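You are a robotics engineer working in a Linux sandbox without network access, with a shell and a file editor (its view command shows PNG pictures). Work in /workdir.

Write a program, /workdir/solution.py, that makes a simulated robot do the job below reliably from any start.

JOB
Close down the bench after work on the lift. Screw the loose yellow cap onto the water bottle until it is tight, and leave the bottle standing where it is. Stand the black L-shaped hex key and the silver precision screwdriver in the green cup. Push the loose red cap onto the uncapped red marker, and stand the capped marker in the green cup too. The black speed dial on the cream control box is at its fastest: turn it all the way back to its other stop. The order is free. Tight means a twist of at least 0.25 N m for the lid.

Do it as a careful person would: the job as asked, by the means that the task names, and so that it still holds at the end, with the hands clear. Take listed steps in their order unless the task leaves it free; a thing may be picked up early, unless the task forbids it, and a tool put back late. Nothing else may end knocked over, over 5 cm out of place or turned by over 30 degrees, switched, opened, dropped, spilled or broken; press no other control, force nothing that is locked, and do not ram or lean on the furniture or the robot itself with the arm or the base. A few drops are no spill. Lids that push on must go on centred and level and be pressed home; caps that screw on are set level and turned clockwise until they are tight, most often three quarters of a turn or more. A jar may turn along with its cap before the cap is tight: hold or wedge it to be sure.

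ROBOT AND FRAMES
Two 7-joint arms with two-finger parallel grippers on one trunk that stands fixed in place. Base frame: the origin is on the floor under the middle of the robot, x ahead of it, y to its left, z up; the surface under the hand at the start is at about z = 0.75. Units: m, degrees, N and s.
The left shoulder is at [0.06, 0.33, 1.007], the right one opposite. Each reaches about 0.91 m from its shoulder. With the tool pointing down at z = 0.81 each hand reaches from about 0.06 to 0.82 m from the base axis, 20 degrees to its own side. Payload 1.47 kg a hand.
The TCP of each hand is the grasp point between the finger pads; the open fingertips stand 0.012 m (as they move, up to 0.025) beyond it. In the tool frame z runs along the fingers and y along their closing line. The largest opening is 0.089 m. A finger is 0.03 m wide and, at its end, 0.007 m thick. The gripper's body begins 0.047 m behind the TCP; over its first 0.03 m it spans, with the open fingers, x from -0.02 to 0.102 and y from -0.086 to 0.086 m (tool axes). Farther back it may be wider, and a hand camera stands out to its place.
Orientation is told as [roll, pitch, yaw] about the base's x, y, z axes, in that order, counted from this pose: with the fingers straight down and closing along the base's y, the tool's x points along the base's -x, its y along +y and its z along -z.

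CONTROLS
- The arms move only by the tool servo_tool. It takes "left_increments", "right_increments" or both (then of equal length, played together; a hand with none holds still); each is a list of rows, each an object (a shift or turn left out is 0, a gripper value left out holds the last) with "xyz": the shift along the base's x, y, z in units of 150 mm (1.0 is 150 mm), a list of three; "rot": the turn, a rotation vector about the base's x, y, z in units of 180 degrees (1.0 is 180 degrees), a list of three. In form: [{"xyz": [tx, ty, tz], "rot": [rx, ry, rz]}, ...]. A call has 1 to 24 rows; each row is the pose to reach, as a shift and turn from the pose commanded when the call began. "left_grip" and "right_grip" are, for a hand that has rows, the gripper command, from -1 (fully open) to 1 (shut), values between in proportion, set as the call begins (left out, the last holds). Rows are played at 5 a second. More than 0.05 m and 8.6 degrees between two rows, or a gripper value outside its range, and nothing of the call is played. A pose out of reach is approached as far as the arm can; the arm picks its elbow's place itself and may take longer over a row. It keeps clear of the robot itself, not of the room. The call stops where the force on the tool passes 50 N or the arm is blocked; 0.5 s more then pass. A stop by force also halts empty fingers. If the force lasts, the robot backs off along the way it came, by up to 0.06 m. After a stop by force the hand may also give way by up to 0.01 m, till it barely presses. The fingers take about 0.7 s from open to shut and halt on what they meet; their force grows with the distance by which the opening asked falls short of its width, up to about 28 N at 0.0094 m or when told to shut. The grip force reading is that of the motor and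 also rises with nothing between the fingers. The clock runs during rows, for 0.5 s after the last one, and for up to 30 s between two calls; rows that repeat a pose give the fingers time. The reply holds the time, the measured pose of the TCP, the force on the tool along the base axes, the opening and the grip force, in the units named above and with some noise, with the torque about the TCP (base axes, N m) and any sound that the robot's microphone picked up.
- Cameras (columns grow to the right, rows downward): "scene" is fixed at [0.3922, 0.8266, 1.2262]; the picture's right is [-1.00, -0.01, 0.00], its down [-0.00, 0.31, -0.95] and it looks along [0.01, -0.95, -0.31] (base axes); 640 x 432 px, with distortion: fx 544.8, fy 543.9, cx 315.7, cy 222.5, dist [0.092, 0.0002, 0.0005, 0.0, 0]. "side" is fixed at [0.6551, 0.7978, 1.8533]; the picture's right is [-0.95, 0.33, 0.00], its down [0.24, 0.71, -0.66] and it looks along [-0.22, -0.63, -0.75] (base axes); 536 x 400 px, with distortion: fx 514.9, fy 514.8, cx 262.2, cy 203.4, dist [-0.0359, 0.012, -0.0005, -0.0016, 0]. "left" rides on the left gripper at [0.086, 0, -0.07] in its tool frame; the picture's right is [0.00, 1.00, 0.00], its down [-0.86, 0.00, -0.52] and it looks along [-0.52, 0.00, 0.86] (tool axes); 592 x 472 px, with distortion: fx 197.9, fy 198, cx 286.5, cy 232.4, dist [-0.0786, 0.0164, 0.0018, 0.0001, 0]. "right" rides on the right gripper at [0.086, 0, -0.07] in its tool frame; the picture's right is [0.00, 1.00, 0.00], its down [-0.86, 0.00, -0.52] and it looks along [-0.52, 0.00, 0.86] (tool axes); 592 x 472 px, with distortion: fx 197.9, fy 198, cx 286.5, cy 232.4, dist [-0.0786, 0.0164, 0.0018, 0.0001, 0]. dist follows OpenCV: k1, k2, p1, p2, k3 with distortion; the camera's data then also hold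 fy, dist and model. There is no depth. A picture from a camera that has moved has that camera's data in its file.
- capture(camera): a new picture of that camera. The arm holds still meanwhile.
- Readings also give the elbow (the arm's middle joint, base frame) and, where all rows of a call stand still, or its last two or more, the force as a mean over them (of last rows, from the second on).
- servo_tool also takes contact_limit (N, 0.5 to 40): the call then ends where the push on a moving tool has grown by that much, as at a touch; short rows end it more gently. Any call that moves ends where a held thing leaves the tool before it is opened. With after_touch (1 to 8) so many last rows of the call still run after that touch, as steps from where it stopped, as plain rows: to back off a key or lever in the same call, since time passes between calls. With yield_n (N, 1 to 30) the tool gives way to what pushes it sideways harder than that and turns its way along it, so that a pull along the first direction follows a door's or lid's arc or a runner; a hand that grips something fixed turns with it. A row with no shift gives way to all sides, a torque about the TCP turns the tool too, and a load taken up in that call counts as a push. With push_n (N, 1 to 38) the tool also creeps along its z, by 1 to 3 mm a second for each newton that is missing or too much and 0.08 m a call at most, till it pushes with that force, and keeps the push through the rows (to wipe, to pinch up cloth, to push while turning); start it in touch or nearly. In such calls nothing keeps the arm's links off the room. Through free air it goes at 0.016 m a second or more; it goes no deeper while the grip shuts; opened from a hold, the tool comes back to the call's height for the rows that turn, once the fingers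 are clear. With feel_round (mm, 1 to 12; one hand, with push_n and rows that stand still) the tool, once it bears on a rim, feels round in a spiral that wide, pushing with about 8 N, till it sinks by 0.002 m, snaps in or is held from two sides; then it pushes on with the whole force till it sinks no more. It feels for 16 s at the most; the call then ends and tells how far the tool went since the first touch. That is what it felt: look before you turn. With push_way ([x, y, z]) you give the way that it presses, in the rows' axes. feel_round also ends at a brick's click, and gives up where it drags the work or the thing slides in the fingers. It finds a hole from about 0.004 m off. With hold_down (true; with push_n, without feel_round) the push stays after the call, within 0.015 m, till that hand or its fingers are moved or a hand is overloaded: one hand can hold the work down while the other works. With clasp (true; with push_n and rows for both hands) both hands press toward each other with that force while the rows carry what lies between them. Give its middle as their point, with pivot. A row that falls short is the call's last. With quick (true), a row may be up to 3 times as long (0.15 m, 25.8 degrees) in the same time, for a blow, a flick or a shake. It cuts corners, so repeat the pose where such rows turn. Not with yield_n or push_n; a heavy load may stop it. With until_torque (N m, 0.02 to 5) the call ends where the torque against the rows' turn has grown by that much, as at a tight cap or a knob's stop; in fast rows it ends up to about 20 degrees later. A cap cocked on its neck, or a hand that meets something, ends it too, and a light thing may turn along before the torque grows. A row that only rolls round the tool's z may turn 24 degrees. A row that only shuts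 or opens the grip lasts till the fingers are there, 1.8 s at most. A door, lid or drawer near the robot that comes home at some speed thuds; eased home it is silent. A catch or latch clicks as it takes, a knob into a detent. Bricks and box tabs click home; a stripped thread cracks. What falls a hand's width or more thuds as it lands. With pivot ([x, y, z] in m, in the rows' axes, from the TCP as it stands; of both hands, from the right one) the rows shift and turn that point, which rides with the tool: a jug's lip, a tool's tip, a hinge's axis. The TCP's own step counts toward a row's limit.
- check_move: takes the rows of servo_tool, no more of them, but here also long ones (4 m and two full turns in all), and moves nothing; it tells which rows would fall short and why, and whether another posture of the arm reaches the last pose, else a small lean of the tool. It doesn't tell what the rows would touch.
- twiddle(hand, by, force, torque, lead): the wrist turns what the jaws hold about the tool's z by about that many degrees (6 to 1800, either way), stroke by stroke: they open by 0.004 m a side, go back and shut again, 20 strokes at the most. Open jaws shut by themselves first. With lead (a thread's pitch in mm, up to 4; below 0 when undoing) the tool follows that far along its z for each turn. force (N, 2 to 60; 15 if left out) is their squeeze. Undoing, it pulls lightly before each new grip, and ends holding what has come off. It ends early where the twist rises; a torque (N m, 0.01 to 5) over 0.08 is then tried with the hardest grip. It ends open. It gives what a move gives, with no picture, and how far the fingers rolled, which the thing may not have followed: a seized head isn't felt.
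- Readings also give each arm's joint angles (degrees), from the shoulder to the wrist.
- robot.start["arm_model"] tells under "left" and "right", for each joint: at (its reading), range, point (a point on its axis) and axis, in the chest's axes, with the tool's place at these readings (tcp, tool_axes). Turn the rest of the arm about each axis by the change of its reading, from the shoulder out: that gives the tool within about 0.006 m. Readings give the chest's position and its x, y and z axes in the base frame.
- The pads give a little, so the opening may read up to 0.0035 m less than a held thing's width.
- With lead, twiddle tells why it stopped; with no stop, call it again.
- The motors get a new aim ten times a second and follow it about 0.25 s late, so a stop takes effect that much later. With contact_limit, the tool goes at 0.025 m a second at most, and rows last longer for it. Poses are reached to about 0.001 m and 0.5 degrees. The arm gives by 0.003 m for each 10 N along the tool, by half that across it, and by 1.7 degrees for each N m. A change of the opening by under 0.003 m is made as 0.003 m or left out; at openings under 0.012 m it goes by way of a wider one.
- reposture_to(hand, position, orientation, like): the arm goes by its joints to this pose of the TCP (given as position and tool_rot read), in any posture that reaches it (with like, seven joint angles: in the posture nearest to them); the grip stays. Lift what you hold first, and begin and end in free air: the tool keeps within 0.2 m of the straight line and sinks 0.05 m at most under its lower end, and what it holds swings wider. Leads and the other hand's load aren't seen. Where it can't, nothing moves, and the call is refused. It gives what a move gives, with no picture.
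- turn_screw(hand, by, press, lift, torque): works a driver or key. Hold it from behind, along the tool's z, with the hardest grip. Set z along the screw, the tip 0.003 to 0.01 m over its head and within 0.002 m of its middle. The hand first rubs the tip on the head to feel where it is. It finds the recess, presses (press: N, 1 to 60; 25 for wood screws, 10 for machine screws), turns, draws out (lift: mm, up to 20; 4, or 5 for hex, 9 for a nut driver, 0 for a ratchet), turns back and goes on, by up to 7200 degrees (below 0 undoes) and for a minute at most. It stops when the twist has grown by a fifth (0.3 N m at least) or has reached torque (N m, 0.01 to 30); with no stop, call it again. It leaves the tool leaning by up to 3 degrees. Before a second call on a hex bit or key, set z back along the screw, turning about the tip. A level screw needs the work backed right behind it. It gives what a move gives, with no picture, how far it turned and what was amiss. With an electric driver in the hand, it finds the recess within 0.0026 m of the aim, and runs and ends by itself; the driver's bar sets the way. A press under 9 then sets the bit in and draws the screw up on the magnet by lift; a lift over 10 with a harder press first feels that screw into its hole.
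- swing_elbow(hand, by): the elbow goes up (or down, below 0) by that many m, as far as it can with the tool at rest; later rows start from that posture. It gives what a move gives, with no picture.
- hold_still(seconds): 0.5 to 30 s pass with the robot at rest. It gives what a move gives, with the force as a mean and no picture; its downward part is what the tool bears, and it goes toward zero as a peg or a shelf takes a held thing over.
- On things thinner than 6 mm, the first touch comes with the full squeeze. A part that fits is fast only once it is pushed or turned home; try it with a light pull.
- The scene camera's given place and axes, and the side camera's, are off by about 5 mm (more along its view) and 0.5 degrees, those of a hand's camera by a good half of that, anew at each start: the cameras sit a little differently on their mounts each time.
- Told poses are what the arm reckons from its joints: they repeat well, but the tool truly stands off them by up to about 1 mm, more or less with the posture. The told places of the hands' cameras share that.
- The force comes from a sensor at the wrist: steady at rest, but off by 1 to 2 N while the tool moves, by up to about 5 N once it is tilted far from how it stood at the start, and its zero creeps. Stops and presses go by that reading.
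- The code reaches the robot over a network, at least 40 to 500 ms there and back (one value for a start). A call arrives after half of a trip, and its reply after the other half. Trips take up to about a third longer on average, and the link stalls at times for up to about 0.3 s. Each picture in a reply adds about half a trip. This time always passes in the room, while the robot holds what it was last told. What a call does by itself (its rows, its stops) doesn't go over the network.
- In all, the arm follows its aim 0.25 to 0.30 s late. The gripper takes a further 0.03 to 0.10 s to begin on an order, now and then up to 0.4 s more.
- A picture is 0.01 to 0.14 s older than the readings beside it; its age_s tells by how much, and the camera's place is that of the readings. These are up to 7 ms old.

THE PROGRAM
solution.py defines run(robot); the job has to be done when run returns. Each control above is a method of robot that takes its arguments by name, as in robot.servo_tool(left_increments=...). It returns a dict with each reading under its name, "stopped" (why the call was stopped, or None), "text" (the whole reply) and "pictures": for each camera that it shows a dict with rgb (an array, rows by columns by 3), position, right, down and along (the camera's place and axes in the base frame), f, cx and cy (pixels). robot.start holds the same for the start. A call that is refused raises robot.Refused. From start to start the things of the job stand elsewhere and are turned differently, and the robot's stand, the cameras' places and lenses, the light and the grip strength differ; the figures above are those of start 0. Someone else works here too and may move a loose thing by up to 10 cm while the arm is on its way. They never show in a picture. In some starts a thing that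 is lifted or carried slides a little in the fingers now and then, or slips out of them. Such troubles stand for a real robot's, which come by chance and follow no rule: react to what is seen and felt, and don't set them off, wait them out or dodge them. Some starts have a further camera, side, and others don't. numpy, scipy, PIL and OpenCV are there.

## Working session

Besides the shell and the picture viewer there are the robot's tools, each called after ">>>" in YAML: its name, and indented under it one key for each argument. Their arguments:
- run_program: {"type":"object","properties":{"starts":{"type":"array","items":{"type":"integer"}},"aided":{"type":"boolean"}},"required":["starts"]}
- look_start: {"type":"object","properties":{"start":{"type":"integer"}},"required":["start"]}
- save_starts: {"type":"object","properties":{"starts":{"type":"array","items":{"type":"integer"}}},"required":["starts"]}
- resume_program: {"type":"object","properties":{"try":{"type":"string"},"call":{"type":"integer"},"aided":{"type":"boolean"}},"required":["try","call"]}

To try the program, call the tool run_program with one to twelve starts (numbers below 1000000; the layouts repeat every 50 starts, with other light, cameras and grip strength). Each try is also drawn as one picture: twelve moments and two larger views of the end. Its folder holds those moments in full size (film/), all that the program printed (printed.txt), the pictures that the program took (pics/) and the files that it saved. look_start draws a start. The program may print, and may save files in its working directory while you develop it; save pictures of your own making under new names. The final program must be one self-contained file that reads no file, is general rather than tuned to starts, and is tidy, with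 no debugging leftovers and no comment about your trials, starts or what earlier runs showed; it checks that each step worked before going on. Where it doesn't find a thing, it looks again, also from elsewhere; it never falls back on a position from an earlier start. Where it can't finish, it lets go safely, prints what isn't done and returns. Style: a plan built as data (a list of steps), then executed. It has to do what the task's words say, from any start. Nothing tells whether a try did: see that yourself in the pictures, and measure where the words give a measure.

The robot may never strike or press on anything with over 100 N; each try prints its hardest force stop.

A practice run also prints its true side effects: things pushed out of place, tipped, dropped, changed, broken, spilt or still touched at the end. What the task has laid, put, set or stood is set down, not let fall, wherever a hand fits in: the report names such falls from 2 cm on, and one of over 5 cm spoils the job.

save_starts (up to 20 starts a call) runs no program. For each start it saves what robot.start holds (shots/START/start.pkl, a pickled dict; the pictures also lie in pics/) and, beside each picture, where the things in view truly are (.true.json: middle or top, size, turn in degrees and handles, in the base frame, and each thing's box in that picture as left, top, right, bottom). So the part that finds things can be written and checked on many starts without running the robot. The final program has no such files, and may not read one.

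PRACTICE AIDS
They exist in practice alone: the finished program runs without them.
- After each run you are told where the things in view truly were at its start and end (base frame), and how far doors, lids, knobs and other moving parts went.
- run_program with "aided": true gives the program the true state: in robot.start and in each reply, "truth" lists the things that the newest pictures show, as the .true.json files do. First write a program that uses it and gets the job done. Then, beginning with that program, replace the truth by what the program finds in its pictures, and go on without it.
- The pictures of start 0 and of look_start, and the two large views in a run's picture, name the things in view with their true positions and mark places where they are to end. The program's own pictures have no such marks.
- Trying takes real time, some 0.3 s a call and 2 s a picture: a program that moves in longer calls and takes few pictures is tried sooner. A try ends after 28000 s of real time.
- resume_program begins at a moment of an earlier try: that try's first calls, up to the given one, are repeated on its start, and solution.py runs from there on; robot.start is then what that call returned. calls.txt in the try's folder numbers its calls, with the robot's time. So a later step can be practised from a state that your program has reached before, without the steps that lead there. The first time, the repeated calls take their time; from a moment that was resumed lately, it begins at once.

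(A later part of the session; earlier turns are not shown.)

>>> run_program:
  starts: [2,3,4,5]
  aided: true

```text
start 2: the program ran to its end; ended at 814 s after 570 calls; force stops 0; side effects: laptop lid was changed; picture: runs/020_start2/film.png
truly, at the start (base frame, m): water bottle middle [0.382, -0.077, 0.856], turned 35.0 degrees; hex key middle [0.475, 0.398, 0.752], turned -35.0 degrees; plastic cup middle [0.567, 0.241, 0.8], turned -118.0 degrees; permanent marker middle [0.449, 0.1, 0.759], turned -90.0 degrees; precision screwdriver middle [0.486, -0.105, 0.759], turned 73.0 degrees; speed dial middle [0.742, 0.097, 0.804], turned to 70.0 degrees (shut 0.0, open 70.0); marker cap middle [0.37, 0.261, 0.773], turned -90.0 degrees
truly, at the end (base frame, m): water bottle middle [0.387, -0.073, 0.856], turned 30.0 degrees; hex key middle [0.559, 0.224, 0.801], turned 67.0 degrees; plastic cup middle [0.567, 0.241, 0.8], turned -118.0 degrees; permanent marker middle [0.557, 0.223, 0.818], turned 135.0 degrees; precision screwdriver middle [0.584, 0.256, 0.837], turned 51.0 degrees; speed dial middle [0.741, 0.097, 0.804], turned to -0.0 degrees (shut 0.0, open 70.0); network plug tab middle [0.44, -0.563, 0.77], turned to -0.0 degrees (shut 0.0, open 14.0); ctrl key middle [0.435, -0.604, 0.774], slid to -0.0 (shut 0.0, open 0.002); network plug middle [0.44, -0.562, 0.762], turned -175.0 degrees; fn key middle [0.437, -0.625, 0.774], slid to -0.0 (shut 0.0, open 0.002); shift key middle [0.454, -0.612, 0.774], slid to -0.0 (shut 0.0, open 0.002); super key middle [0.439, -0.644, 0.774], slid to -0.0 (shut 0.0, open 0.002); caps key middle [0.473, -0.606, 0.774], slid to -0.0 (shut 0.0, open 0.002); z key middle [0.457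, -0.642, 0.774], slid to -0.0 (shut 0.0, open 0.002); alt key middle [0.44, -0.662, 0.774], slid to -0.0 (shut 0.0, open 0.002); a key middle [0.475, -0.631, 0.774], slid to -0.0 (shut 0.0, open 0.002)
truly, parts that move: speed dial turns from 0 (shut) to 70 (open) degrees: 70 at the start, -0 to 70 on the way, -0 at the end; power switch turns from 0 (shut) to 20 (open) degrees: 20 at the start, 20 to 20 on the way, 20 at the end; down button slides from 0 (shut) to 3 (open) mm: -0 at the start, -0 to -0 on the way, -0 at the end; probe button slides from 0 (shut) to 3 (open) mm: -0 at the start, -0 to -0 on the way, -0 at the end; up button slides from 0 (shut) to 3 (open) mm: -0 at the start, -0 to -0 on the way, -0 at the end; ctrl key slides from 0 (shut) to 2 (open) mm: -0 at the start, -0 to -0 on the way, -0 at the end; backtick key slides from 0 (shut) to 2 (open) mm: -0 at the start, -0 to -0 on the way, -0 at the end; tab key slides from 0 (shut) to 2 (open) mm: -0 at the start, -0 to -0 on the way, -0 at the end
screw the lid onto the bottle: the lid slipped from the fingers
screw the lid onto the bottle: could not look at the ends of the lid
screw the lid onto the bottle: could not look at the ends of the lid
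screw the lid onto the bottle: found no way to pick up the lid
screw the lid onto the bottle: found no way to pick up the lid
screw the lid onto the bottle: the right hand did not get through: stopped in row 9 (right hand): the arm was blocked; the commanded pose is now the measured one
screw the lid onto the bottle: found no way to pick up the lid
screw the lid onto the bottle: found no way to pick up the lid
NOT done: screw the lid onto the bottle
done: turn the speed dial to slow
done: stand the hex key in the cup
done: stand the screwdriver in the cup
done: push the cap onto the marker
done: stand the marker in the cup

start 3: the program ran to its end; ended at 459 s after 228 calls; force stops 0; side effects: none; picture: runs/020_start3/film.png
truly, at the start (base frame, m): water bottle middle [0.456, 0.172, 0.856], turned 38.0 degrees; hex key middle [0.462, 0.321, 0.752], turned 82.0 degrees; plastic cup middle [0.57, 0.1, 0.8], turned -90.0 degrees; permanent marker middle [0.449, 0.05, 0.759], turned -90.0 degrees; precision screwdriver middle [0.564, -0.183, 0.759], turned 84.0 degrees; speed dial middle [0.742, 0.047, 0.804], turned to 70.0 degrees (shut 0.0, open 70.0); marker cap middle [0.37, 0.211, 0.773], turned -90.0 degrees
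truly, at the end (base frame, m): water bottle middle [0.455, 0.172, 0.856], turned 37.0 degrees; hex key middle [0.561, 0.093, 0.8], turned -33.0 degrees; plastic cup middle [0.57, 0.101, 0.8], turned -90.0 degrees; permanent marker middle [0.566, 0.088, 0.813], turned 38.0 degrees; precision screwdriver middle [0.575, 0.111, 0.837], turned 35.0 degrees; speed dial middle [0.742, 0.047, 0.804], turned to 0.0 degrees (shut 0.0, open 70.0); network plug tab middle [0.434, -0.609, 0.77], turned to -0.0 degrees (shut 0.0, open 14.0); network plug middle [0.434, -0.608, 0.762], turned -174.0 degrees; ctrl key middle [0.43, -0.651, 0.774], slid to -0.0 (shut 0.0, open 0.002); fn key middle [0.432, -0.672, 0.774], slid to -0.0 (shut 0.0, open 0.002); shift key middle [0.449, -0.658, 0.774], slid to -0.0 (shut 0.0, open 0.002); caps key middle [0.467, -0.651, 0.774], slid to -0.0 (shut 0.0, open 0.002); super key middle [0.434, -0.69, 0.774], slid to -0.0 (shut 0.0, open 0.002); tab key middle [0.485, -0.647, 0.774], slid to -0.0 (shut 0.0, open 0.002); z key middle [0.453, -0.688, 0.774], slid to -0.0 (shut 0.0, open 0.002); a key middle [0.47, -0.677, 0.774], slid to -0.0 (shut 0.0, open 0.002)
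truly, parts that move: speed dial turns from 0 (shut) to 70 (open) degrees: 70 at the start, -0 to 70 on the way, 0 at the end; power switch turns from 0 (shut) to 20 (open) degrees: 20 at the start, 20 to 20 on the way, 20 at the end; down button slides from 0 (shut) to 3 (open) mm: -0 at the start, -0 to -0 on the way, -0 at the end; network plug tab turns from 0 (shut) to 14 (open) degrees: -0 at the start, -0 to -0 on the way, -0 at the end; backtick key slides from 0 (shut) to 2 (open) mm: -0 at the start, -0 to -0 on the way, -0 at the end; caps key slides from 0 (shut) to 2 (open) mm: -0 at the start, -0 to -0 on the way, -0 at the end; probe button slides from 0 (shut) to 3 (open) mm: -0 at the start, -0 to -0 on the way, -0 at the end; up button slides from 0 (shut) to 3 (open) mm: -0 at the start, -0 to -0 on the way, -0 at the end
stand the hex key in the cup: the key slipped from the fingers
push the cap onto the marker: reposture_to was refused: it found no way there; nothing moved
done: screw the lid onto the bottle
done: turn the speed dial to slow
done: stand the hex key in the cup
done: stand the screwdriver in the cup
done: push the cap onto the marker
done: stand the marker in the cup

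start 4: the program ran to its end; ended at 451 s after 259 calls; force stops 0; side effects: none; picture: runs/020_start4/film.png
truly, at the start (base frame, m): water bottle middle [0.49, -0.06, 0.856], turned 0.0 degrees; hex key middle [0.453, 0.132, 0.752], turned -114.0 degrees; plastic cup middle [0.616, 0.076, 0.8], turned -172.0 degrees; permanent marker middle [0.499, 0.05, 0.759], turned -90.0 degrees; precision screwdriver middle [0.512, -0.24, 0.759], turned -93.0 degrees; speed dial middle [0.792, 0.047, 0.804], turned to 70.0 degrees (shut 0.0, open 70.0); marker cap middle [0.42, 0.211, 0.773], turned -90.0 degrees
truly, at the end (base frame, m): water bottle middle [0.49, -0.059, 0.856], turned 1.0 degrees; hex key middle [0.62, 0.07, 0.802], turned -178.0 degrees; plastic cup middle [0.613, 0.077, 0.8], turned -174.0 degrees; permanent marker middle [0.62, 0.063, 0.813], turned 77.0 degrees; precision screwdriver middle [0.616, 0.1, 0.837], turned 84.0 degrees; speed dial middle [0.792, 0.047, 0.804], turned to 0.0 degrees (shut 0.0, open 70.0); network plug tab middle [0.484, -0.609, 0.77], turned to -0.0 degrees (shut 0.0, open 14.0); network plug middle [0.484, -0.608, 0.762], turned -174.0 degrees; ctrl key middle [0.48, -0.651, 0.774], slid to -0.0 (shut 0.0, open 0.002); fn key middle [0.482, -0.672, 0.774], slid to -0.0 (shut 0.0, open 0.002); shift key middle [0.499, -0.658, 0.774], slid to -0.0 (shut 0.0, open 0.002); super key middle [0.484, -0.69, 0.774], slid to -0.0 (shut 0.0, open 0.002); caps key middle [0.517, -0.651, 0.774], slid to -0.0 (shut 0.0, open 0.002); z key middle [0.502, -0.688, 0.774], slid to -0.0 (shut 0.0, open 0.002); alt key middle [0.486, -0.709, 0.774], slid to -0.0 (shut 0.0, open 0.002); tab key middle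 [0.535, -0.647, 0.774], slid to -0.0 (shut 0.0, open 0.002)
truly, parts that move: speed dial turns from 0 (shut) to 70 (open) degrees: 70 at the start, -0 to 70 on the way, 0 at the end; down button slides from 0 (shut) to 3 (open) mm: -0 at the start, -0 to -0 on the way, -0 at the end; power switch turns from 0 (shut) to 20 (open) degrees: 20 at the start, 20 to 20 on the way, 20 at the end; probe button slides from 0 (shut) to 3 (open) mm: -0 at the start, -0 to -0 on the way, -0 at the end; up button slides from 0 (shut) to 3 (open) mm: -0 at the start, -0 to -0 on the way, -0 at the end; cycle button slides from 0 (shut) to 3 (open) mm: -0 at the start, -0 to -0 on the way, -0 at the end; emergency stop slides from 0 (shut) to 7 (open) mm: 0 at the start, 0 to 0 on the way, 0 at the end; tab key slides from 0 (shut) to 2 (open) mm: -0 at the start, -0 to -0 on the way, -0 at the end
done: screw the lid onto the bottle
done: turn the speed dial to slow
done: stand the hex key in the cup
done: stand the screwdriver in the cup
done: push the cap onto the marker
done: stand the marker in the cup

start 5: the program ran to its end; ended at 1479 s after 760 calls; force stops 0; side effects: none; picture: runs/020_start5/film.png
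truly, at the start (base frame, m): water bottle middle [0.484, -0.03, 0.856], turned 46.0 degrees; hex key middle [0.488, 0.215, 0.752], turned -166.0 degrees; plastic cup middle [0.57, 0.1, 0.8], turned -90.0 degrees; permanent marker middle [0.449, 0.05, 0.759], turned -90.0 degrees; precision screwdriver middle [0.438, -0.276, 0.759], turned -18.0 degrees; speed dial middle [0.742, 0.047, 0.804], turned to 70.0 degrees (shut 0.0, open 70.0); marker cap middle [0.37, 0.211, 0.773], turned -90.0 degrees
truly, at the end (base frame, m): water bottle middle [0.484, -0.03, 0.856], turned 45.0 degrees; hex key middle [0.577, 0.106, 0.802], turned -101.0 degrees; plastic cup middle [0.57, 0.1, 0.8], turned -90.0 degrees; permanent marker middle [0.558, 0.104, 0.813], turned 167.0 degrees; precision screwdriver middle [0.59, -0.269, 0.758], turned -60.0 degrees; speed dial middle [0.741, 0.047, 0.804], turned to -0.0 degrees (shut 0.0, open 70.0); network plug tab middle [0.434, -0.609, 0.77], turned to -0.0 degrees (shut 0.0, open 14.0); network plug middle [0.434, -0.608, 0.762], turned -174.0 degrees; ctrl key middle [0.43, -0.651, 0.774], slid to -0.0 (shut 0.0, open 0.002); fn key middle [0.432, -0.672, 0.774], slid to -0.0 (shut 0.0, open 0.002); shift key middle [0.449, -0.658, 0.774], slid to -0.0 (shut 0.0, open 0.002); caps key middle [0.467, -0.651, 0.774], slid to -0.0 (shut 0.0, open 0.002); super key middle [0.434, -0.69, 0.774], slid to -0.0 (shut 0.0, open 0.002); tab key middle [0.485, -0.647, 0.774], slid to -0.0 (shut 0.0, open 0.002); z key middle [0.452, -0.688, 0.774], slid to -0.0 (shut 0.0, open 0.002); a key middle [0.47, -0.677, 0.774], slid to -0.0 (shut 0.0, open 0.002)
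truly, parts that move: speed dial turns from 0 (shut) to 70 (open) degrees: 70 at the start, -0 to 70 on the way, -0 at the end; power switch turns from 0 (shut) to 20 (open) degrees: 20 at the start, 20 to 20 on the way, 20 at the end; down button slides from 0 (shut) to 3 (open) mm: -0 at the start, -0 to -0 on the way, -0 at the end; backtick key slides from 0 (shut) to 2 (open) mm: -0 at the start, -0 to -0 on the way, -0 at the end; ctrl key slides from 0 (shut) to 2 (open) mm: -0 at the start, -0 to -0 on the way, -0 at the end; probe button slides from 0 (shut) to 3 (open) mm: -0 at the start, -0 to -0 on the way, -0 at the end; up button slides from 0 (shut) to 3 (open) mm: -0 at the start, -0 to -0 on the way, -0 at the end; cycle button slides from 0 (shut) to 3 (open) mm: -0 at the start, -0 to -0 on the way, -0 at the end
stand the screwdriver in the cup: reposture_to was refused: it found no way there; nothing moved
stand the screwdriver in the cup: reposture_to was refused: it found no way there; nothing moved
stand the screwdriver in the cup: reposture_to was refused: it found no way there; nothing moved
stand the screwdriver in the cup: reposture_to was refused: it found no way there; nothing moved
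stand the screwdriver in the cup: found no way to pick up the screwdriver
stand the screwdriver in the cup: found no way to pick up the screwdriver
stand the screwdriver in the cup: found no way to pick up the screwdriver
stand the screwdriver in the cup: found no way to pick up the screwdriver
done: screw the lid onto the bottle
done: turn the speed dial to slow
done: stand the hex key in the cup
NOT done: stand the screwdriver in the cup
done: push the cap onto the marker
done: stand the marker in the cup
```

```bash
cd /workdir; W=175 dev/L 020_start2 "close_bottle" 150 | grep -v "  found"
```

```text
 18    24 close_bottle
 18    24  take lid
 22    47   close_in right lid
 23    47    refit lid at [650.0, -101.0, 756.0] err [0.0, -0.7, 0.5] tilt 0/0
 26    51    refit lid at [650.0, -102.0, 756.0] err [0.0, -2.2, 0.5] tilt 0/0
 29    56     . r 1 rows {'right_grip': 1.0} -> [649.4, -102.4, 780.3] op 31.6 F [0.0, -0.1, 0.3] M [0.01, -0.01, 0.0] None  []
 30    58  hold_bottle left
 33    61     . check left hand would fall short: row 20, 21, 22, 23, 24 (row 20: joint 7 at its end (1 is at the shoulder); short by 0.007 m and 67.0 d
 36    68     . repost l None [-2.0, -0.0, 3.0, 0.0, -1.0, -1.0, 0.0]
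 38    70   neck at [382.0, -77.0, 856.0] err [-0.3, 0.4, 0.5] tilt 0/0
 40    75   neck at [383.0, -77.0, 856.0] err [0.9, 0.1, 0.5] tilt 0/0
 43    81     . l 1 rows {'left_grip': 1.0} -> [388.4, -71.7, 869.2] op 59.7 F [0.0, -0.1, 0.1] M [-0.02, 0.04, -0.03] None  []
 43    81  seat_lid right
 44    81     . check right hand would fall short: row 18, 19, 20, 21, 22, 23, 24 (row 18: joint 7 at its end (1 is at the shoulder); short by 0.006 m a
 48    86   neck at [383.0, -78.0, 856.0] err [1.1, 0.2, -0.5] tilt 0/0
 48    86   load lid match 0.55 at [383.0, -77.0, 992.0] err [2.0, -2.3, 1.0] tilt 5/0 grip [0.2, 0.0, 29.5] [0.08, -0.0, -1.0]
 51    89   load lid match 0.77 at [382.0, -77.0, 972.0] err [1.1, -1.2, 0.2] tilt 4/5 grip [-0.9, 0.3, 30.1] [0.01, 0.01, -1.0]
 54    90   load lid match 0.69 at [383.0, -78.0, 973.0] err [1.0, -0.9, 0.1] tilt 0/1 grip [-1.3, 0.2, 30.2] [0.01, 0.01, -1.0]
 56    94     . r 13 rows {'contact_limit': 3.0} -> [384.3, -78.2, 987.2] op 31.6 F [-0.1, -0.2, 0.0] M [0.12, -0.05, 0.0] stopped in row 11 (right hand): the forc  []
 56    94   sits True [0.0, 0.0, 207.0] tilt 0.1
 58    94   load lid match 0.67 at [383.0, -78.0, 963.0] err [0.0, -1.0, -0.4] tilt 0/1 grip [-1.3, 0.4, 31.1] [0.0, 0.01, -1.0]
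 58    94   sits True [-0.1, -0.1, 206.1] tilt 0.2
 62    97  lid on neck at [383.0, -78.0, 963.0] err [0.9, -1.0, -0.3] tilt 2/0
 62    97  sits True [-0.1, 0.0, 206.2] tilt 2.3
 62    97  grip_lid right
 63    97     . check right hand would fall short: row 17, 18 (row 17: joint 7 at its end (1 is at the shoulder); short by 0.001 m and 21.0 degrees; ano
 66   105     . repost r None [-0.0, 0.0, 0.0, -0.0, 0.0, 0.0, 0.0]
 69   110     . r 1 rows {'right_grip': 1.0} -> [382.8, -77.5, 985.4] op 31.6 F [-0.5, 0.9, 0.4] M [0.04, -0.02, -0.01] None  []
 70   114    . r 20 rows {'push_n': 6.0, 'until_torque': 0.4} -> [382.5, -77.3, 983.5] op 31.6 F [-2.2, 0.3, 6.7] M [-0.06, 0.12, 0.03] None  []
 71   118    . r 20 rows {'push_n': 6.0, 'until_torque': 0.4} -> [381.8, -76.8, 982.4] op 31.6 F [0.4, -0.4, -0.1] M [-0.01, -0.03, -0.25] stopped in row 14 (right hand): the 
 71   118  turned False 265
 75   120  lid on neck at [383.0, -77.0, 958.0] err [0.9, -0.4, -1.8] tilt 15/0
 75   120  sits False [0.9, 1.6, 201.9] tilt 14.8
 75   120  grip_lid right
 76   120     . check right hand would fall short: row 16, 17, 18 (row 16: the arm would meet the robot's body; short by 0.0 m and 38.0 degrees; another
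 79   128     . repost r None [-4.0, 0.0, 3.0, -0.0, 1.0, 0.0, -1.0]
 82   132     . r 1 rows {'right_grip': 1.0} -> [383.1, -76.9, 986.5] op 31.3 F [-0.3, 0.5, 0.5] M [0.02, 0.02, -0.05] None  []
 82   132  lift_lid right
 83   135  seat_lid right
 84   135     . check right hand would fall short: row 17, 18, 19, 20, 21, 22, 23, 24 (row 17: joint 1, 7 at its end (1 is at the shoulder); short by 0.
 85   135     . check right hand would fall short: row 17, 18, 19, 20, 21, 22, 23, 24 (row 17: joint 1, 7 at its end (1 is at the shoulder); short by 0.
 86   135     . check right hand would fall short: row 18, 19, 20, 21, 22, 23, 24 (row 18: joint 1, 7 at its end (1 is at the shoulder); short by 0.001 
 88   138     . r 15 rows {} -> [386.3, -78.8, 1050.3] op 0.0 F [0.0, -0.2, 0.2] M [0.03, -0.01, 0.0] stopped in row 7 (right hand): the held   []
 89   141   TROUBLE the lid slipped from the fingers
 89   141 recover
 92   142  lid on neck None (true [0.377, -0.082, 0.98])
 94   145 close_bottle
 94   145  survey
 95   145     . check left hand would fall short: row 20, 21, 22, 23, 24 (row 20: the arm would meet the robot's body; short by 0.003 m and 49.0 degrees
 96   145     . check left hand would fall short: row 20, 21, 22, 23, 24 (row 20: the arm would meet the robot's body; short by 0.003 m and 49.0 degrees
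 96   145   NO ROUTE left 1
 97   145     . check right hand would fall short: row 17, 18, 19, 20, 21, 22, 23, 24 (row 17: the arm would meet the robot's body; short by 0.003 m and
100   156     . repost r None [-2.0, 0.0, 1.0, -0.0, 1.0, 0.0, -1.0]
102   158  take lid
102   158   find_mouth lid
103   158      . check left hand would fall short: row 21, 22, 23, 24 (row 21: the arm would meet the robot's body; short by 0.008 m and 75.0 degrees; an
106   165      . repost l None [1.0, -0.0, -1.0, 0.0, -0.0, -0.0, 0.0]
111   174    refit lid None (true [0.387, -0.073, 0.96])
111   174    survey
121   189      . check right hand would fall short: row 22, 23, 24 (row 22: joint 7 at its end (1 is at the shoulder); short by 0.001 m and 15.0 degrees;
124   196      . repost r None [9.0, -0.0, -9.0, 0.0, -1.0, -0.0, 1.0]
126   198    refit lid at [430.0, -561.0, 756.0] err [42.9, -487.9, -203.5] tilt 0/0
126   198    hollowness -0.84
126   198    TROUBLE could not look at the ends of the lid
126   198 recover
126   198 close_bottle
126   198  take lid
126   198   find_mouth lid
129   203    refit lid at [432.0, -549.0, 766.0] err [45.4, -476.3, -194.0] dyaw -129.2
129   203    hollowness -0.18
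129   203    TROUBLE could not look at the ends of the lid
129   203 recover
129   203 close_bottle
129   203  take lid
129   203   find_mouth lid
130   203      . check right hand would fall short: row 17, 18, 19, 20 (row 17: joint 2, 7 at its end (1 is at the shoulder); short by 0.002 m and 44.0 d
133   213      . repost r None [-3.0, 0.0, 2.0, -0.0, 1.0, 0.0, -1.0]
135   215    refit lid at [440.0, -551.0, 756.0] err [52.7, -478.4, -203.5] tilt 0/0
135   215    hollowness -0.15
138   219    refit lid at [433.0, -549.0, 766.0] err [46.4, -476.1, -194.0] dyaw -127.2
138   219    hollowness -0.04
138   219   mouth lid [-0.99, -0.14, 0.0] {'name': 'lid', 'centre': [0.387, -0.073, 0.96], 'size': [0.032, 0.032, 0.013], 'yaw': 45.0, 'tilt': 0, 'foot_top_z': [0.954, 0.967]}
138   219   take lid
141   228    close_in right lid
142   228     refit lid at [433.0, -549.0, 766.0] err [45.5, -476.3, -194.0] dyaw 51.6
145   232     refit lid at [432.0, -549.0, 766.0] err [45.4, -475.9, -194.0] dyaw 51.8
147   234       . r 10 rows {'contact_limit': 4.0} -> [414.2, -551.8, 798.7] op 48.1 F [-0.7, 0.1, -0.1] M [0.01, -0.12, 0.01] stopped in row 4 (right hand): the force  []
150   238    close_in right lid
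151   238     refit lid at [433.0, -549.0, 766.0] err [45.5, -476.1, -194.0] dyaw 51.9
154   242     refit lid at [432.0, -549.0, 766.0] err [45.4, -475.9, -194.0] dyaw 51.7
156   244       . r 10 rows {'contact_limit': 4.0} -> [414.5, -550.8, 798.8] op 48.1 F [-0.5, -0.3, -0.4] M [0.02, -0.13, 0.01] stopped in row 3 (right hand): the force  []
159   248    close_in right lid
160   248     refit lid at [432.0, -549.0, 766.0] err [45.4, -476.1, -194.0] dyaw 52.5
163   252     refit lid at [432.0, -549.0, 766.0] err [45.4, -475.8, -194.0] dyaw 52.9
165   254       . r 10 rows {'contact_limit': 4.0} -> [414.7, -551.2, 798.6] op 48.1 F [-0.9, 0.1, -0.2] M [0.0, -0.15, -0.01] stopped in row 4 (right hand): the force  []
168   258    close_in right lid
169   258     refit lid at [432.0, -549.0, 766.0] err [45.3, -476.1, -194.0] dyaw 52.0
172   262     refit lid at [432.0, -549.0, 766.0] err [45.2, -475.8, -194.0] dyaw 51.5
174   264       . r 10 rows {'contact_limit': 4.0} -> [415.2, -551.7, 798.4] op 48.1 F [-1.1, 0.1, -0.4] M [-0.01, -0.17, -0.02] stopped in row 4 (right hand): the force  []
177   268    close_in right lid
178   268     refit lid at [432.0, -549.0, 766.0] err [45.3, -475.8, -194.0] dyaw 52.1
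181   272     refit lid at [432.0, -549.0, 766.0] err [45.2, -475.7, -194.0] dyaw 52.0
183   274       . r 9 rows {'contact_limit': 4.0} -> [414.6, -551.5, 798.7] op 48.1 F [-0.5, -0.3, -0.2] M [-0.01, -0.14, 0.0] stopped in row 3 (right hand): the force  []
186   278    close_in right lid
187   278     refit lid at [432.0, -549.0, 766.0] err [45.3, -476.0, -194.0] dyaw 51.0
190   282     refit lid at [432.0, -549.0, 766.0] err [45.3, -475.8, -194.0] dyaw 51.9
192   284       . r 9 rows {'contact_limit': 4.0} -> [414.6, -550.1, 798.5] op 48.1 F [-1.3, -0.3, 0.6] M [-0.03, -0.15, -0.02] stopped in row 4 (right hand): the force  []
195   288    close_in right lid
196   288     refit lid at [432.0, -549.0, 766.0] err [45.2, -475.9, -194.0] dyaw 50.7
199   292     refit lid at [432.0, -549.0, 766.0] err [45.2, -475.8, -194.0] dyaw 51.2
201   294       . r 10 rows {'contact_limit': 4.0} -> [414.9, -551.4, 798.7] op 48.1 F [-0.8, -0.3, 0.2] M [0.0, -0.16, 0.01] stopped in row 4 (right hand): the force  []
202   296    TROUBLE found no way to pick up the lid
202   296 recover
202   296 let_go
202   296 turn_dial
207   307  refit box at [743.0, 95.0, 804.0] err [0.7, -2.5, -0.0] head 6.4 dialyaw 70.0
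207   307  dial True -33.0
211   316    . l 21 rows {'until_torque': 0.3} -> [745.2, 101.2, 831.9] op 10.5 F [0.1, 1.0, 0.8] M [-0.01, -0.07, -0.21] stopped in row 21 (left hand): the torqu click []
215   319  refit box at [741.0, 95.0, 804.0] err [0.4, -2.2, -0.0] head 6.7 dialyaw -0.0
215   319  dial True 33.0
215   319 stand_in_cup key
215   319  take key
217   327   close_in left key
218   327    refit key at [475.0, 397.0, 753.0] err [-0.2, -1.1, 0.8] dyaw 0.4
221   331    refit key at [475.0, 398.0, 753.0] err [0.1, -0.3, 0.8] dyaw 0.7
225   338     . l 8 rows {'push_n': 5.0, 'push_way': [-0.0, -0.0, -1.0]} -> [426.6, 411.7, 778.3] op 12.4 F [-1.8, -0.3, 4.9] M [-0.03, 0.04, -0.01] None  []
226   339     . l 1 rows {'left_grip': 1.0} -> [426.7, 411.6, 778.0] op 5.7 F [-1.3, -0.9, 5.9] M [-0.04, 0.06, -0.01] None  []
227   341  aim_over_cup left
231   347   load key match 0.84 at [558.0, 224.0, 920.0] err [0.1, -0.1, 0.0] tilt 12/80 grip [43.1, -0.6, 85.9] [-0.67, 0.0, -0.75]
231   347   refit cup at [566.0, 242.0, 800.0] err [-0.6, 1.1, 0.0] tilt 0/0
234   356    . l 14 rows {'contact_limit': 2.0} -> [565.0, 243.3, 855.3] op 5.7 F [-0.1, -0.4, 0.4] M [0.01, 0.03, -0.01] stopped in row 12 (left hand): the force  []
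237   359  check_in_cup key left
238   359     . check left hand would fall short: row 19, 20, 21, 22, 23, 24 (row 19: joint 7 at its end (1 is at the shoulder); short by 0.0 m and 52.0
241   367     . repost l None [-3.0, 0.0, 6.0, -1.0, -3.0, 0.0, 2.0]
```

View /workdir/runs/020_start2/film.png

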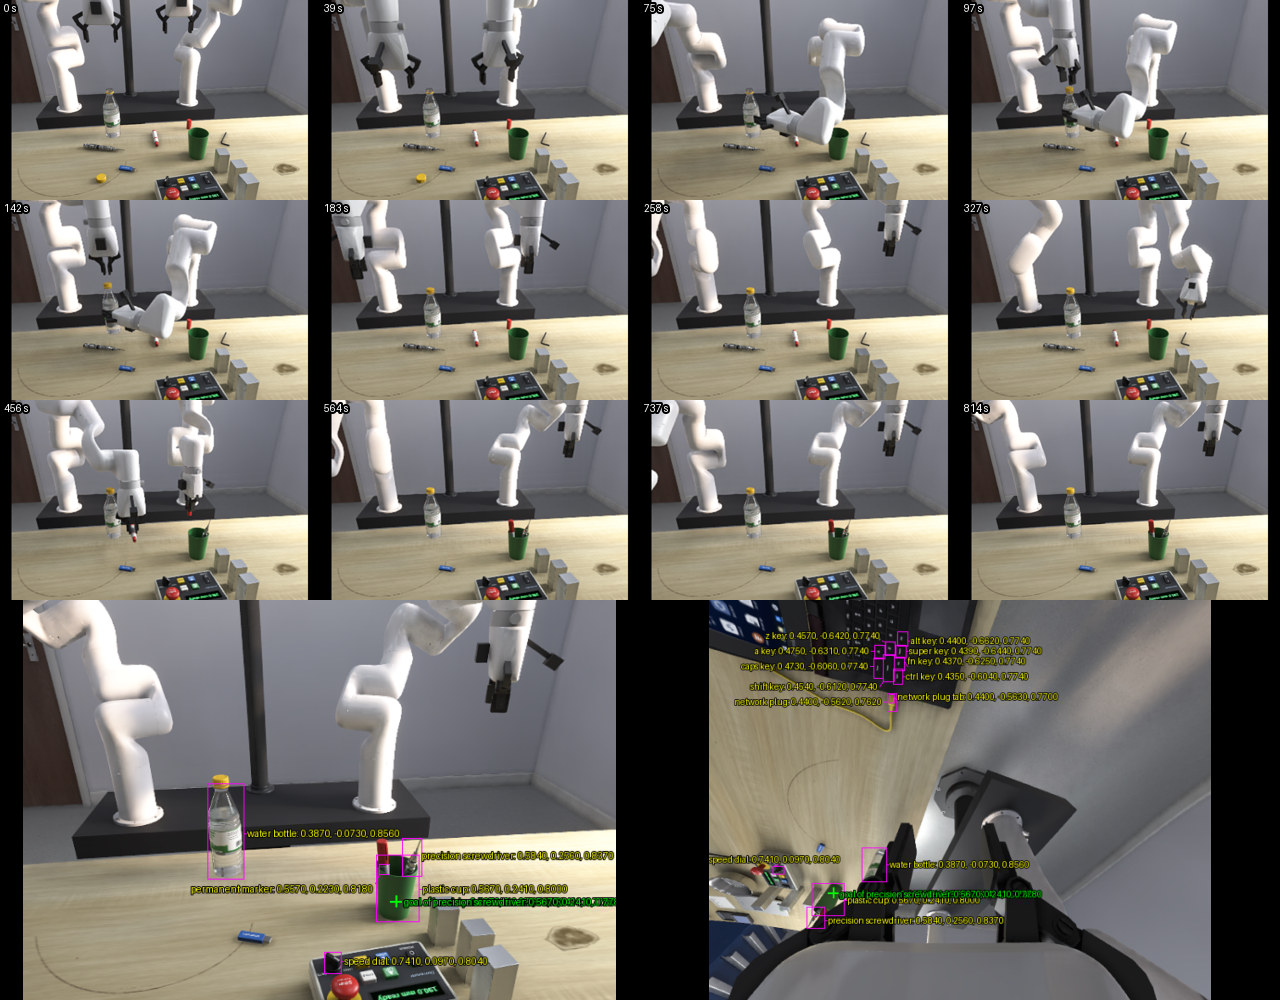

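```bash
cd /workdir && cat > dev/L <<'EOF'
#!/bin/bash
# dev/L rundir [from-pattern] [n]
grep -v "clutter\|  found\|\. check\|repost . None" runs/$1/log.txt | sed 's/stopped in row \([0-9]*\) ([a-z]* hand): /ST\1 /; s/None  \[\]$//; s/\.0\([],]\)/\1/g; s/, /,/g; s/'"'"'//g; s/contact_limit/cl/; s/   */  /g' | cut -c1-${W:-150} | awk -v p="${2:-.}" '$0~p{f=1} f' | head -${3:-70}
EOF
dev/L 020_start5 "stand_in_cup screwdriver" 60; grep -c . runs/020_start5/log.txt; tail -1 runs/020_start*/log.txt
```

```text
111  211 stand_in_cup screwdriver
111  211  take screwdriver
113  220  close_in right screwdriver
114  220  refit screwdriver at [438,-277,758] err [-0.1,-0.8,-0.5] dyaw 0.3
117  224  refit screwdriver at [515,-230,758] err [27,-29.4,-0.5] dyaw -3.0
120  232  close_in right screwdriver
121  232  refit screwdriver at [497,-211,758] err [8.9,-10.4,-0.5] dyaw -2.0
124  240  close_in right screwdriver
125  240  refit screwdriver at [489,-204,758] err [1.3,-3.2,-0.5] dyaw -0.6
128  244  refit screwdriver at [489,-204,758] err [0.9,-3,-0.5] dyaw -0.4
131  249  . r 1 rows {right_grip: 1.0} -> [509.7,-222.1,781.5] op 16.0 F [-1,-0.1,-0.1] M [0.03,-0.13,-0.1] 
132  251  aim_over_cup right
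141  256  TROUBLE reposture_to was refused: it found no way there; nothing moved
141  256 recover
141  256 stand_in_cup screwdriver
141  256  aim_over_cup right
150  260  TROUBLE reposture_to was refused: it found no way there; nothing moved
150  260 recover
150  260 stand_in_cup screwdriver
150  260  aim_over_cup right
159  264  TROUBLE reposture_to was refused: it found no way there; nothing moved
159  264 recover
159  264 stand_in_cup screwdriver
159  264  aim_over_cup right
165  264  NO ROUTE right 6
165  264  set_down right
170  276  . r 16 rows {cl: 3.0} -> [590.1,-308.6,781.3] op 16.0 F [-1.3,-0.3,0.3] M [0.06,-0.11,-0.1] ST16 the forc  []
173  279  refit screwdriver at [571,-288,758] err [1.5,-2.5,-0.5] dyaw -0.7
173  279  take screwdriver
175  285  close_in right screwdriver
176  285  refit screwdriver at [570,-289,758] err [1.5,-3.1,-0.5] dyaw -0.9
179  289  refit screwdriver at [571,-290,758] err [2,-3.8,-0.5] dyaw -0.8
182  294  . r 1 rows {right_grip: 1.0} -> [586.7,-306.9,782.3] op 16.0 F [-1.2,-0.4,-0.2] M [0.06,-0.12,-0.1] 
183  296  aim_over_cup right
192  300  TROUBLE reposture_to was refused: it found no way there; nothing moved
192  300 recover
192  300 let_go
192  300  set_down right
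196  308  . r 16 rows {cl: 3.0} -> [607.2,-357.5,781.8] op 16.0 F [-0.5,-0.5,0.4] M [0.08,-0.08,-0.08] ST16 the forc  []
199  311  refit screwdriver at [598,-333,758] err [0.4,-0.7,-0.5] dyaw -0.6
199  311 cap_marker
199  311  take marker
202  320  close_in right marker
203  320  refit marker at [451,49,759] err [1.6,-0.5,0] dyaw -0.3
206  324  refit marker at [450,50,759] err [1.1,-0,0] dyaw -0.6
209  329  . r 1 rows {right_grip: 1.0} -> [429.6,50,779.6] op 17.5 F [0.1,-0.2,0.1] M [0.02,0.01,0.01] 
210  331  take cap
214  340  close_in left cap
215  340  refit cap at [370,211,773] err [0.2,-0.2,0] tilt 0/0
218  345  refit cap at [370,210,773] err [0.5,-0.9,0] tilt 0/0
221  350  . l 1 rows {left_grip: 1.0} -> [370.2,210.1,797.8] op 19.1 F [-0.2,0.5,-0.5] M [-0.08,-0.04,0] 
228  362  load marker match 0.81 at [586,-163,868] err [0.6,1.3,0.2] dyaw -78.7 grip [-40.9,-0.1,14.1] [0.99,0,0.16]
228  362  load cap match 0.88 at [609,-56,897] err [1.2,0.2,1.2] dyaw 27.4 grip [-0.4,0.8,47.6] [0.02,-0.01,-1]
228  362  cap in marker frame [1.1,2,149.2] [-0.014,0.018,1]
231  364  cap in marker frame [0.4,-0.3,125.4] [0.002,-0.001,1]
232  365  push_cap right left
232  365  gap 36.3
233  370  gap 0.7
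234  372  . l 10 rows {push_n: 22,push_way: [-0.21,-0.95,-0.23]} -> [603.6,-105,882.2] op 19.1 F [0.6,19.5,3.8] M [-0.21,-0.09,-0.11] None snap []
236  372  load marker match 0.77 at [587,-177,866] err [0.9,2,1.7] dyaw -77.8 grip [-39.8,-0.3,14.6] [0.99,0,0.14]
420tail: option used in invalid context -- 1
```

```bash
cd /workdir && dev/L 020_start3 "stand_in_cup key" 75; echo; grep -n "sits\|lid on\|turned\|until_torque': 0.4" runs/020_start[345]/log.txt | cut -c16-200 | sed "s/{'push_n.*-> //" | cut -c1-130
```

```text
 84  163 stand_in_cup key
 84  163  take key
 87  176  close_in left key
 88  176  refit key at [461,320,753] err [-0.6,-0.6,0.8] dyaw -0.5
 91  181  refit key at [461,321,753] err [-0.5,-0.2,0.8] dyaw -0.5
 95  188  . l 8 rows {push_n: 5,push_way: [-0,-0,-1]} -> [482.9,358.5,778.3] op 12.9 F [-2.5,0,4.9] M [-0.17,-0.05,0.04] 
 96  190  . l 1 rows {left_grip: 1.0} -> [483.5,358.8,778.2] op 6.3 F [0.2,0.5,3.3] M [-0.17,-0.12,0.1] 
 97  192  aim_over_cup left
 99  194  . l 24 rows {} -> [482,359.4,986.3] op 0.0 F [-0.9,0.3,-0.2] M [-0.08,-0.08,0.08] ST4 the held t  []
100  198  TROUBLE the key slipped from the fingers
100  198 recover
101  199 stand_in_cup key
101  199  survey
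108  211  take key
115  233  close_in left key
116  233  refit key at [495,391,753] err [-0.4,0,0.8] dyaw -0.3
119  238  refit key at [494,391,753] err [-0.7,0,0.8] dyaw -0.3
123  246  . l 8 rows {push_n: 5,push_way: [-0,-0,-1]} -> [528.9,417.7,778.4] op 12.9 F [-2.7,0.6,5] M [-0.15,0.02,0.13] 
124  247  . l 1 rows {left_grip: 1.0} -> [528.9,418.6,778.1] op 6.3 F [-2.8,1.3,4.6] M [-0.1,-0.05,0.12] 
125  249  aim_over_cup left
129  254  load key match 0.94 at [562,122,929] err [-0.6,1.3,0.8] tilt 4/85 grip [-20.7,-0.2,14.4] [0.68,0.01,0.73]
129  254  refit cup at [569,101,800] err [-0.7,0.7,0] tilt 0/0
132  265  . l 14 rows {cl: 2.0} -> [569.4,97.7,852.7] op 6.3 F [-0.6,0,0.1] M [0.04,-0.04,-0.01] ST14 the force  []
135  268  check_in_cup key left
139  276  refit cup at [570,101,800] err [0.1,0.5,0] tilt 0/0
139  276  in cup key sure 0.73 at [560,93,799] err [-0,0.7,0.1] tilt 35/117
139  276 stand_in_cup screwdriver
139  276  take screwdriver
142  297  close_in left screwdriver
143  297  refit screwdriver at [564,-182,758] err [0.1,1.2,-0.5] dyaw -0.4
146  301  refit screwdriver at [564,-181,758] err [-0.2,1.6,-0.5] dyaw -0.5
149  307  . l 1 rows {left_grip: 1.0} -> [566.5,-155.7,782.1] op 16.1 F [-1,0.3,-0.4] M [-0.09,-0.1,0.06] 
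150  309  aim_over_cup left
153  314  load screwdriver match 0.59 at [580,114,960] err [-1.7,-2.8,4.9] tilt 4/88 grip [67.5,1.4,91.6] [-0.71,-0.02,-0.7]
153  314  refit cup at [570,103,800] err [0.1,2.8,0] tilt 0/0
156  324  . l 14 rows {cl: 2.0} -> [573.4,105.2,869.3] op 16.1 F [-0.5,0.3,-0.5] M [0.02,-0.08,-0.05] ST11 the force  []
159  327  check_in_cup screwdriver left
163  335  refit cup at [570,101,800] err [0.1,-0.3,0] tilt 0/0
163  335  in cup screwdriver sure 0.67 at [572,111,838] err [-3.5,0.1,1.4] tilt 13/90
163  335  in cup key sure 0.65 at [561,92,800] err [2.4,-0,0.5] tilt 33/117
163  335 cap_marker
163  335  take marker
167  347  close_in right marker
168  347  refit marker at [449,51,759] err [0.2,1.3,0] dyaw -0.8
171  352  refit marker at [449,51,759] err [0.2,0.8,0] dyaw -0.7
174  357  . r 1 rows {right_grip: 1.0} -> [430.9,51.5,779.2] op 17.5 F [-0.2,0.1,0] M [-0.02,-0.03,-0.01] 
175  359  take cap
179  366  close_in left cap
180  366  refit cap at [370,211,773] err [0.5,-0.4,0] tilt 0/0
183  371  refit cap at [370,211,773] err [-0.1,-0.1,0] tilt 0/0
186  376  . l 1 rows {left_grip: 1.0} -> [369.6,210.7,797.9] op 17.5 F [-0.6,0.5,-0.7] M [-0.07,-0.1,0] 
194  389  TROUBLE reposture_to was refused: it found no way there; nothing moved
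194  389 recover
194  389 cap_marker
200  400  load marker match 0.84 at [580,-209,876] err [0.4,2.3,0.7] dyaw -74.9 grip [-42.4,-0.4,11.5] [0.98,0.01,0.18]
200  400  load cap match 0.90 at [610,-103,911] err [1.1,0.9,0.3] dyaw 177.9 grip [-0.1,0.4,45.6] [0.06,-0,-1]
200  400  cap in marker frame [0.2,2.7,151.2] [-0.05,0.033,0.998]
203  403  cap in marker frame [0.5,0.3,125] [-0.008,0.001,1]
204  405  push_cap right left
204  405  gap 35.9
205  410  gap 0.5
206  413  . l 10 rows {push_n: 22,push_way: [-0.25,-0.93,-0.27]} -> [597.7,-154.8,891.9] op 17.5 F [0.8,19.9,5.6] M [-0.31,0.13,-0.15] None snap []
208  413  load marker match 0.77 at [581,-224,873] err [0.8,2.2,2.9] dyaw -73.1 grip [-41.1,-0.3,12.7] [0.99,0.01,0.14]
208  413  load cap match 0.83 at [595,-176,885] err [0.6,0.9,0.3] dyaw 179.8 grip [-0.9,0.4,45.4] [0.08,-0.01,-1]
208  413  cap in marker frame [-0.6,-1.7,87.1] [0.013,-0.021,1]
208  413  gap -1.9
208  413  keep_capped_marker right left
210  418 stand_in_cup capped marker
210  418  aim_over_cup left
216  429  load capped marker match 0.68 at [562,86,994] err [-0.4,0.5,-0.7] tilt 7/7 grip [-6.4,0.3,136.2] [0.05,-0,-1]
216  429  refit cup at [569,100,800] err [-1.2,-0.8,0] tilt 0/0
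220  443  . l 15 rows {cl: 2.0} -> [553,80.7,890.1] op 17.5 F [-0.4,0.4,0.1] M [-0.07,-0.07,0.01] ST13 the force  []
223  447  check_in_cup capped marker left
226  452  refit cup at [570,100,800] err [0.1,-0.7,0] tilt 0/0
226  452  in cup capped marker sure 0.72 at [568,92,812] err [2.5,3.5,-0.6] tilt 3/0

/log.txt:32: 52   103   sits True [-0.1, -0.1, 206.7] tilt 0.2
/log.txt:34: 54   103   sits True [0.3, 0.0, 206.0] tilt 0.7
/log.txt:35: 58   106  lid on neck at [455.0, 173.0, 963.0] err [-0.8, 0.6, -0.4] tilt 3/0
/log.txt:36: 58   106  sits True [0.0, 0.4, 206.1] tilt 2.8
/log.txt:41: 66   127    . r 20 rows [455.2, 172.6, 984.2] op 31.1 F [-1.2, -1.4, 5.8] M [-0.11, 0.02, 0.01] None  []
/log.txt:42: 67   130    . r 20 rows [455.1, 172.1, 982.8] op 31.1 F [-0.3, 0.1, 0.5] M [-0.06, -0.01, -0.3] stopped in row 14 (ri
/log.txt:43: 67   130  turned True 264
/log.txt:31: 53    94   sits True [0.0, 0.1, 205.6] tilt 0.1
/log.txt:33: 55    94   sits True [-0.1, 0.1, 204.6] tilt 2.2
/log.txt:34: 59    96  lid on neck at [489.0, -59.0, 962.0] err [-1.1, -0.3, -1.1] tilt 8/0
/log.txt:35: 59    96  sits False [-0.9, -0.7, 205.4] tilt 7.5
/log.txt:44: 73   116   sits True [-0.2, 0.3, 204.7] tilt 0.5
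/log.txt:46: 75   116   sits True [-0.7, 0.6, 204.4] tilt 1.4
/log.txt:47: 79   118  lid on neck at [489.0, -59.0, 962.0] err [-1.1, -0.8, -1.1] tilt 7/0
/log.txt:48: 79   118  sits False [-1.4, -0.7, 205.5] tilt 6.8
/log.txt:57: 93   138   sits True [0.1, -0.3, 204.6] tilt 0.2
/log.txt:59: 95   138   sits True [-0.3, -0.0, 204.2] tilt 1.8
/log.txt:60: 99   141  lid on neck at [489.0, -58.0, 962.0] err [-0.6, -0.4, -1.0] tilt 6/0
/log.txt:61: 99   141  sits True [-0.9, -0.9, 205.6] tilt 6.1
/log.txt:64:104   153    . r 20 rows [490.3, -58.0, 984.5] op 31.5 F [-0.4, -2.1, 5.8] M [-0.08, 0.04, 0.03] None  []
/log.txt:65:105   157    . r 20 rows [490.1, -58.0, 983.5] op 31.5 F [0.6, 0.1, 0.6] M [-0.03, -0.06, -0.29] stopped in row 14 (ri
/log.txt:66:105   157  turned True 264
/log.txt:31: 50    93   sits True [0.0, -0.6, 205.3] tilt 0.3
/log.txt:33: 52    93   sits True [-0.2, -0.5, 205.4] tilt 1.4
/log.txt:34: 56    95  lid on neck at [485.0, -30.0, 962.0] err [0.9, -0.8, -1.3] tilt 6/0
/log.txt:35: 56    95  sits True [0.7, -0.4, 205.3] tilt 6.0
/log.txt:40: 64   114    . r 20 rows [484.6, -28.9, 984.4] op 31.6 F [-1.9, -1.1, 6.1] M [-0.05, -0.05, 0.04] None  []
/log.txt:41: 65   117    . r 20 rows [484.2, -29.3, 983.3] op 31.6 F [-1.0, 0.0, 0.8] M [-0.02, -0.02, -0.45] stopped in row 15 (r
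/log.txt:42: 65   117  turned True 267
```

```bash
cd /workdir && dev/L 020_start5 "in cup capped" 400 | awk 'NR<45'; for i in 2 3 4 5; do tail -n1 runs/020_start$i/log.txt; done; grep "check" runs/020_start5/log.txt | sed -n 5,12p | cut -c1-150
```

```text
255  412  in cup capped marker sure 0.74 at [563,106,813] err [5.1,2.2,-0.4] tilt 5/0
255  412  in cup key sure 0.60 at [557,84,803] err [-19.5,-21.5,1] tilt 29/85
255  412 stand_in_cup screwdriver
255  412  take screwdriver
255  412  take screwdriver
260  432  close_in right screwdriver
261  432  refit screwdriver at [598,-333,758] err [-0,-1,-0.5] dyaw -0.6
264  436  refit screwdriver at [598,-333,758] err [0.3,-0.8,-0.5] dyaw -0.7
267  442  . r 1 rows {right_grip: 1.0} -> [598.1,-330.4,777.4] op 16.0 F [-0.1,0.1,0] M [-0.02,-0.02,0.01] 
268  443  set_down right
272  450  . r 16 rows {cl: 3.0} -> [502.6,-337.6,777.6] op 16.0 F [0,0.1,0.4] M [-0.03,-0.03,0.02] ST16 the forc  []
275  452  refit screwdriver at [502,-341,758] err [0.1,-1.7,-0.5] dyaw -0.5
275  452  take screwdriver
277  464  close_in right screwdriver
278  464  refit screwdriver at [502,-341,758] err [-0.1,-1.6,-0.5] dyaw -0.6
281  468  refit screwdriver at [502,-340,758] err [0.2,-1.1,-0.5] dyaw -0.5
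284  473  . r 1 rows {right_grip: 1.0} -> [501.2,-334.2,777.7] op 16.0 F [-0.3,-0.1,0] M [-0.01,-0.04,0.02] 
285  475  set_down right
289  481  . r 16 rows {cl: 3.0} -> [477.7,-266.4,777.8] op 16.0 F [-0.1,0.2,0.2] M [-0.04,-0.04,0.01] ST16 the forc  []
292  484  refit screwdriver at [479,-273,758] err [-0.5,-1,-0.5] dyaw 0.0
292  484  take screwdriver
294  496  close_in right screwdriver
295  496  refit screwdriver at [480,-273,758] err [-0.4,-1.4,-0.5] dyaw 0.1
298  500  refit screwdriver at [480,-273,758] err [-0.3,-0.8,-0.5] dyaw 0.2
301  505  . r 1 rows {right_grip: 1.0} -> [479.1,-274,779.6] op 16.0 F [-0.2,0.3,0.3] M [-0.05,-0.04,0.02] 
302  507  set_down right
307  514  . r 16 rows {cl: 3.0} -> [504,-275.1,779.5] op 16.0 F [0,0.2,0.2] M [-0.06,-0.05,0.03] ST16 the forc  []
310  516  refit screwdriver at [504,-275,758] err [-0.6,-1.9,-0.5] dyaw 0.6
310  516  take screwdriver
312  528  close_in right screwdriver
313  528  refit screwdriver at [504,-275,758] err [-0.6,-2.1,-0.5] dyaw 0.7
316  532  refit screwdriver at [505,-274,758] err [-0.4,-1.4,-0.5] dyaw 0.5
319  537  . r 1 rows {right_grip: 1.0} -> [506.7,-268.8,778] op 16.0 F [-0.2,0.2,0.1] M [-0.04,-0.03,0.02] 
320  539  set_down right
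324  546  . r 16 rows {cl: 3.0} -> [616.7,-346.7,778] op 16.0 F [0.1,-0.1,0.4] M [0,-0.02,0.01] ST16 the forc  []
327  549  refit screwdriver at [619,-352,758] err [-0.1,-1.1,-0.5] dyaw 0.2
327  549  take screwdriver
329  560  close_in right screwdriver
330  560  refit screwdriver at [619,-352,758] err [-0.4,-1.5,-0.5] dyaw 0.3
333  564  refit screwdriver at [619,-352,758] err [0.4,-1.4,-0.5] dyaw -0.0
336  569  . r 1 rows {right_grip: 1.0} -> [618.8,-350.9,778.5] op 16.0 F [0.1,0.2,0.8] M [-0.01,-0.01,0.02] 
337  571  set_down right
341  581  . r 16 rows {cl: 3.0} -> [538.7,-295.6,778.5] op 16.0 F [0,-0.3,0.4] M [0,0,0.02] ST16 the forc  []
344  584  refit screwdriver at [544,-295,758] err [0.8,1.8,-0.5] dyaw 0.4
570   814 END wall 851 cpu 74
228   459 END wall 549 cpu 62
259   451 END wall 587 cpu 49
760  1479 END wall 1798 cpu 445
133   251     . check right hand would fall short: row 18, 19, 20, 21, 22, 23, 24 (row 18: joint 7 at its end (1 is at the shoulder); short by 0.004 m
134   251     . check right hand would fall short: row 19, 20, 21, 22, 23, 24 (row 19: joint 7 at its end (1 is at the shoulder); short by 0.002 m and
135   251     . check right hand would fall short: row 18 (row 18: the arm is stretched; short by 0.023 m and 278.0 degrees; another posture of the ar
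136   251     . check right hand would fall short: row 17, 18, 19, 20, 21, 22, 23, 24 (row 17: the arm is stretched; short by 0.02 m and 268.0 degrees
137   251     . check right hand would fall short: row 19, 20, 21, 22, 23, 24 (row 19: joint 7 at its end (1 is at the shoulder); short by 0.002 m and
138   251     . check right hand would fall short: row 18, 19, 20, 21, 22, 23, 24 (row 18: joint 7 at its end (1 is at the shoulder); short by 0.004 m
142   256     . check right hand would fall short: row 19, 20, 21, 22, 23, 24 (row 19: the arm is stretched; short by 0.027 m and 313.0 degrees; anoth
143   256     . check right hand would fall short: row 18, 19, 20, 21, 22, 23, 24 (row 18: the arm is stretched; short by 0.015 m and 244.0 degrees; a
```

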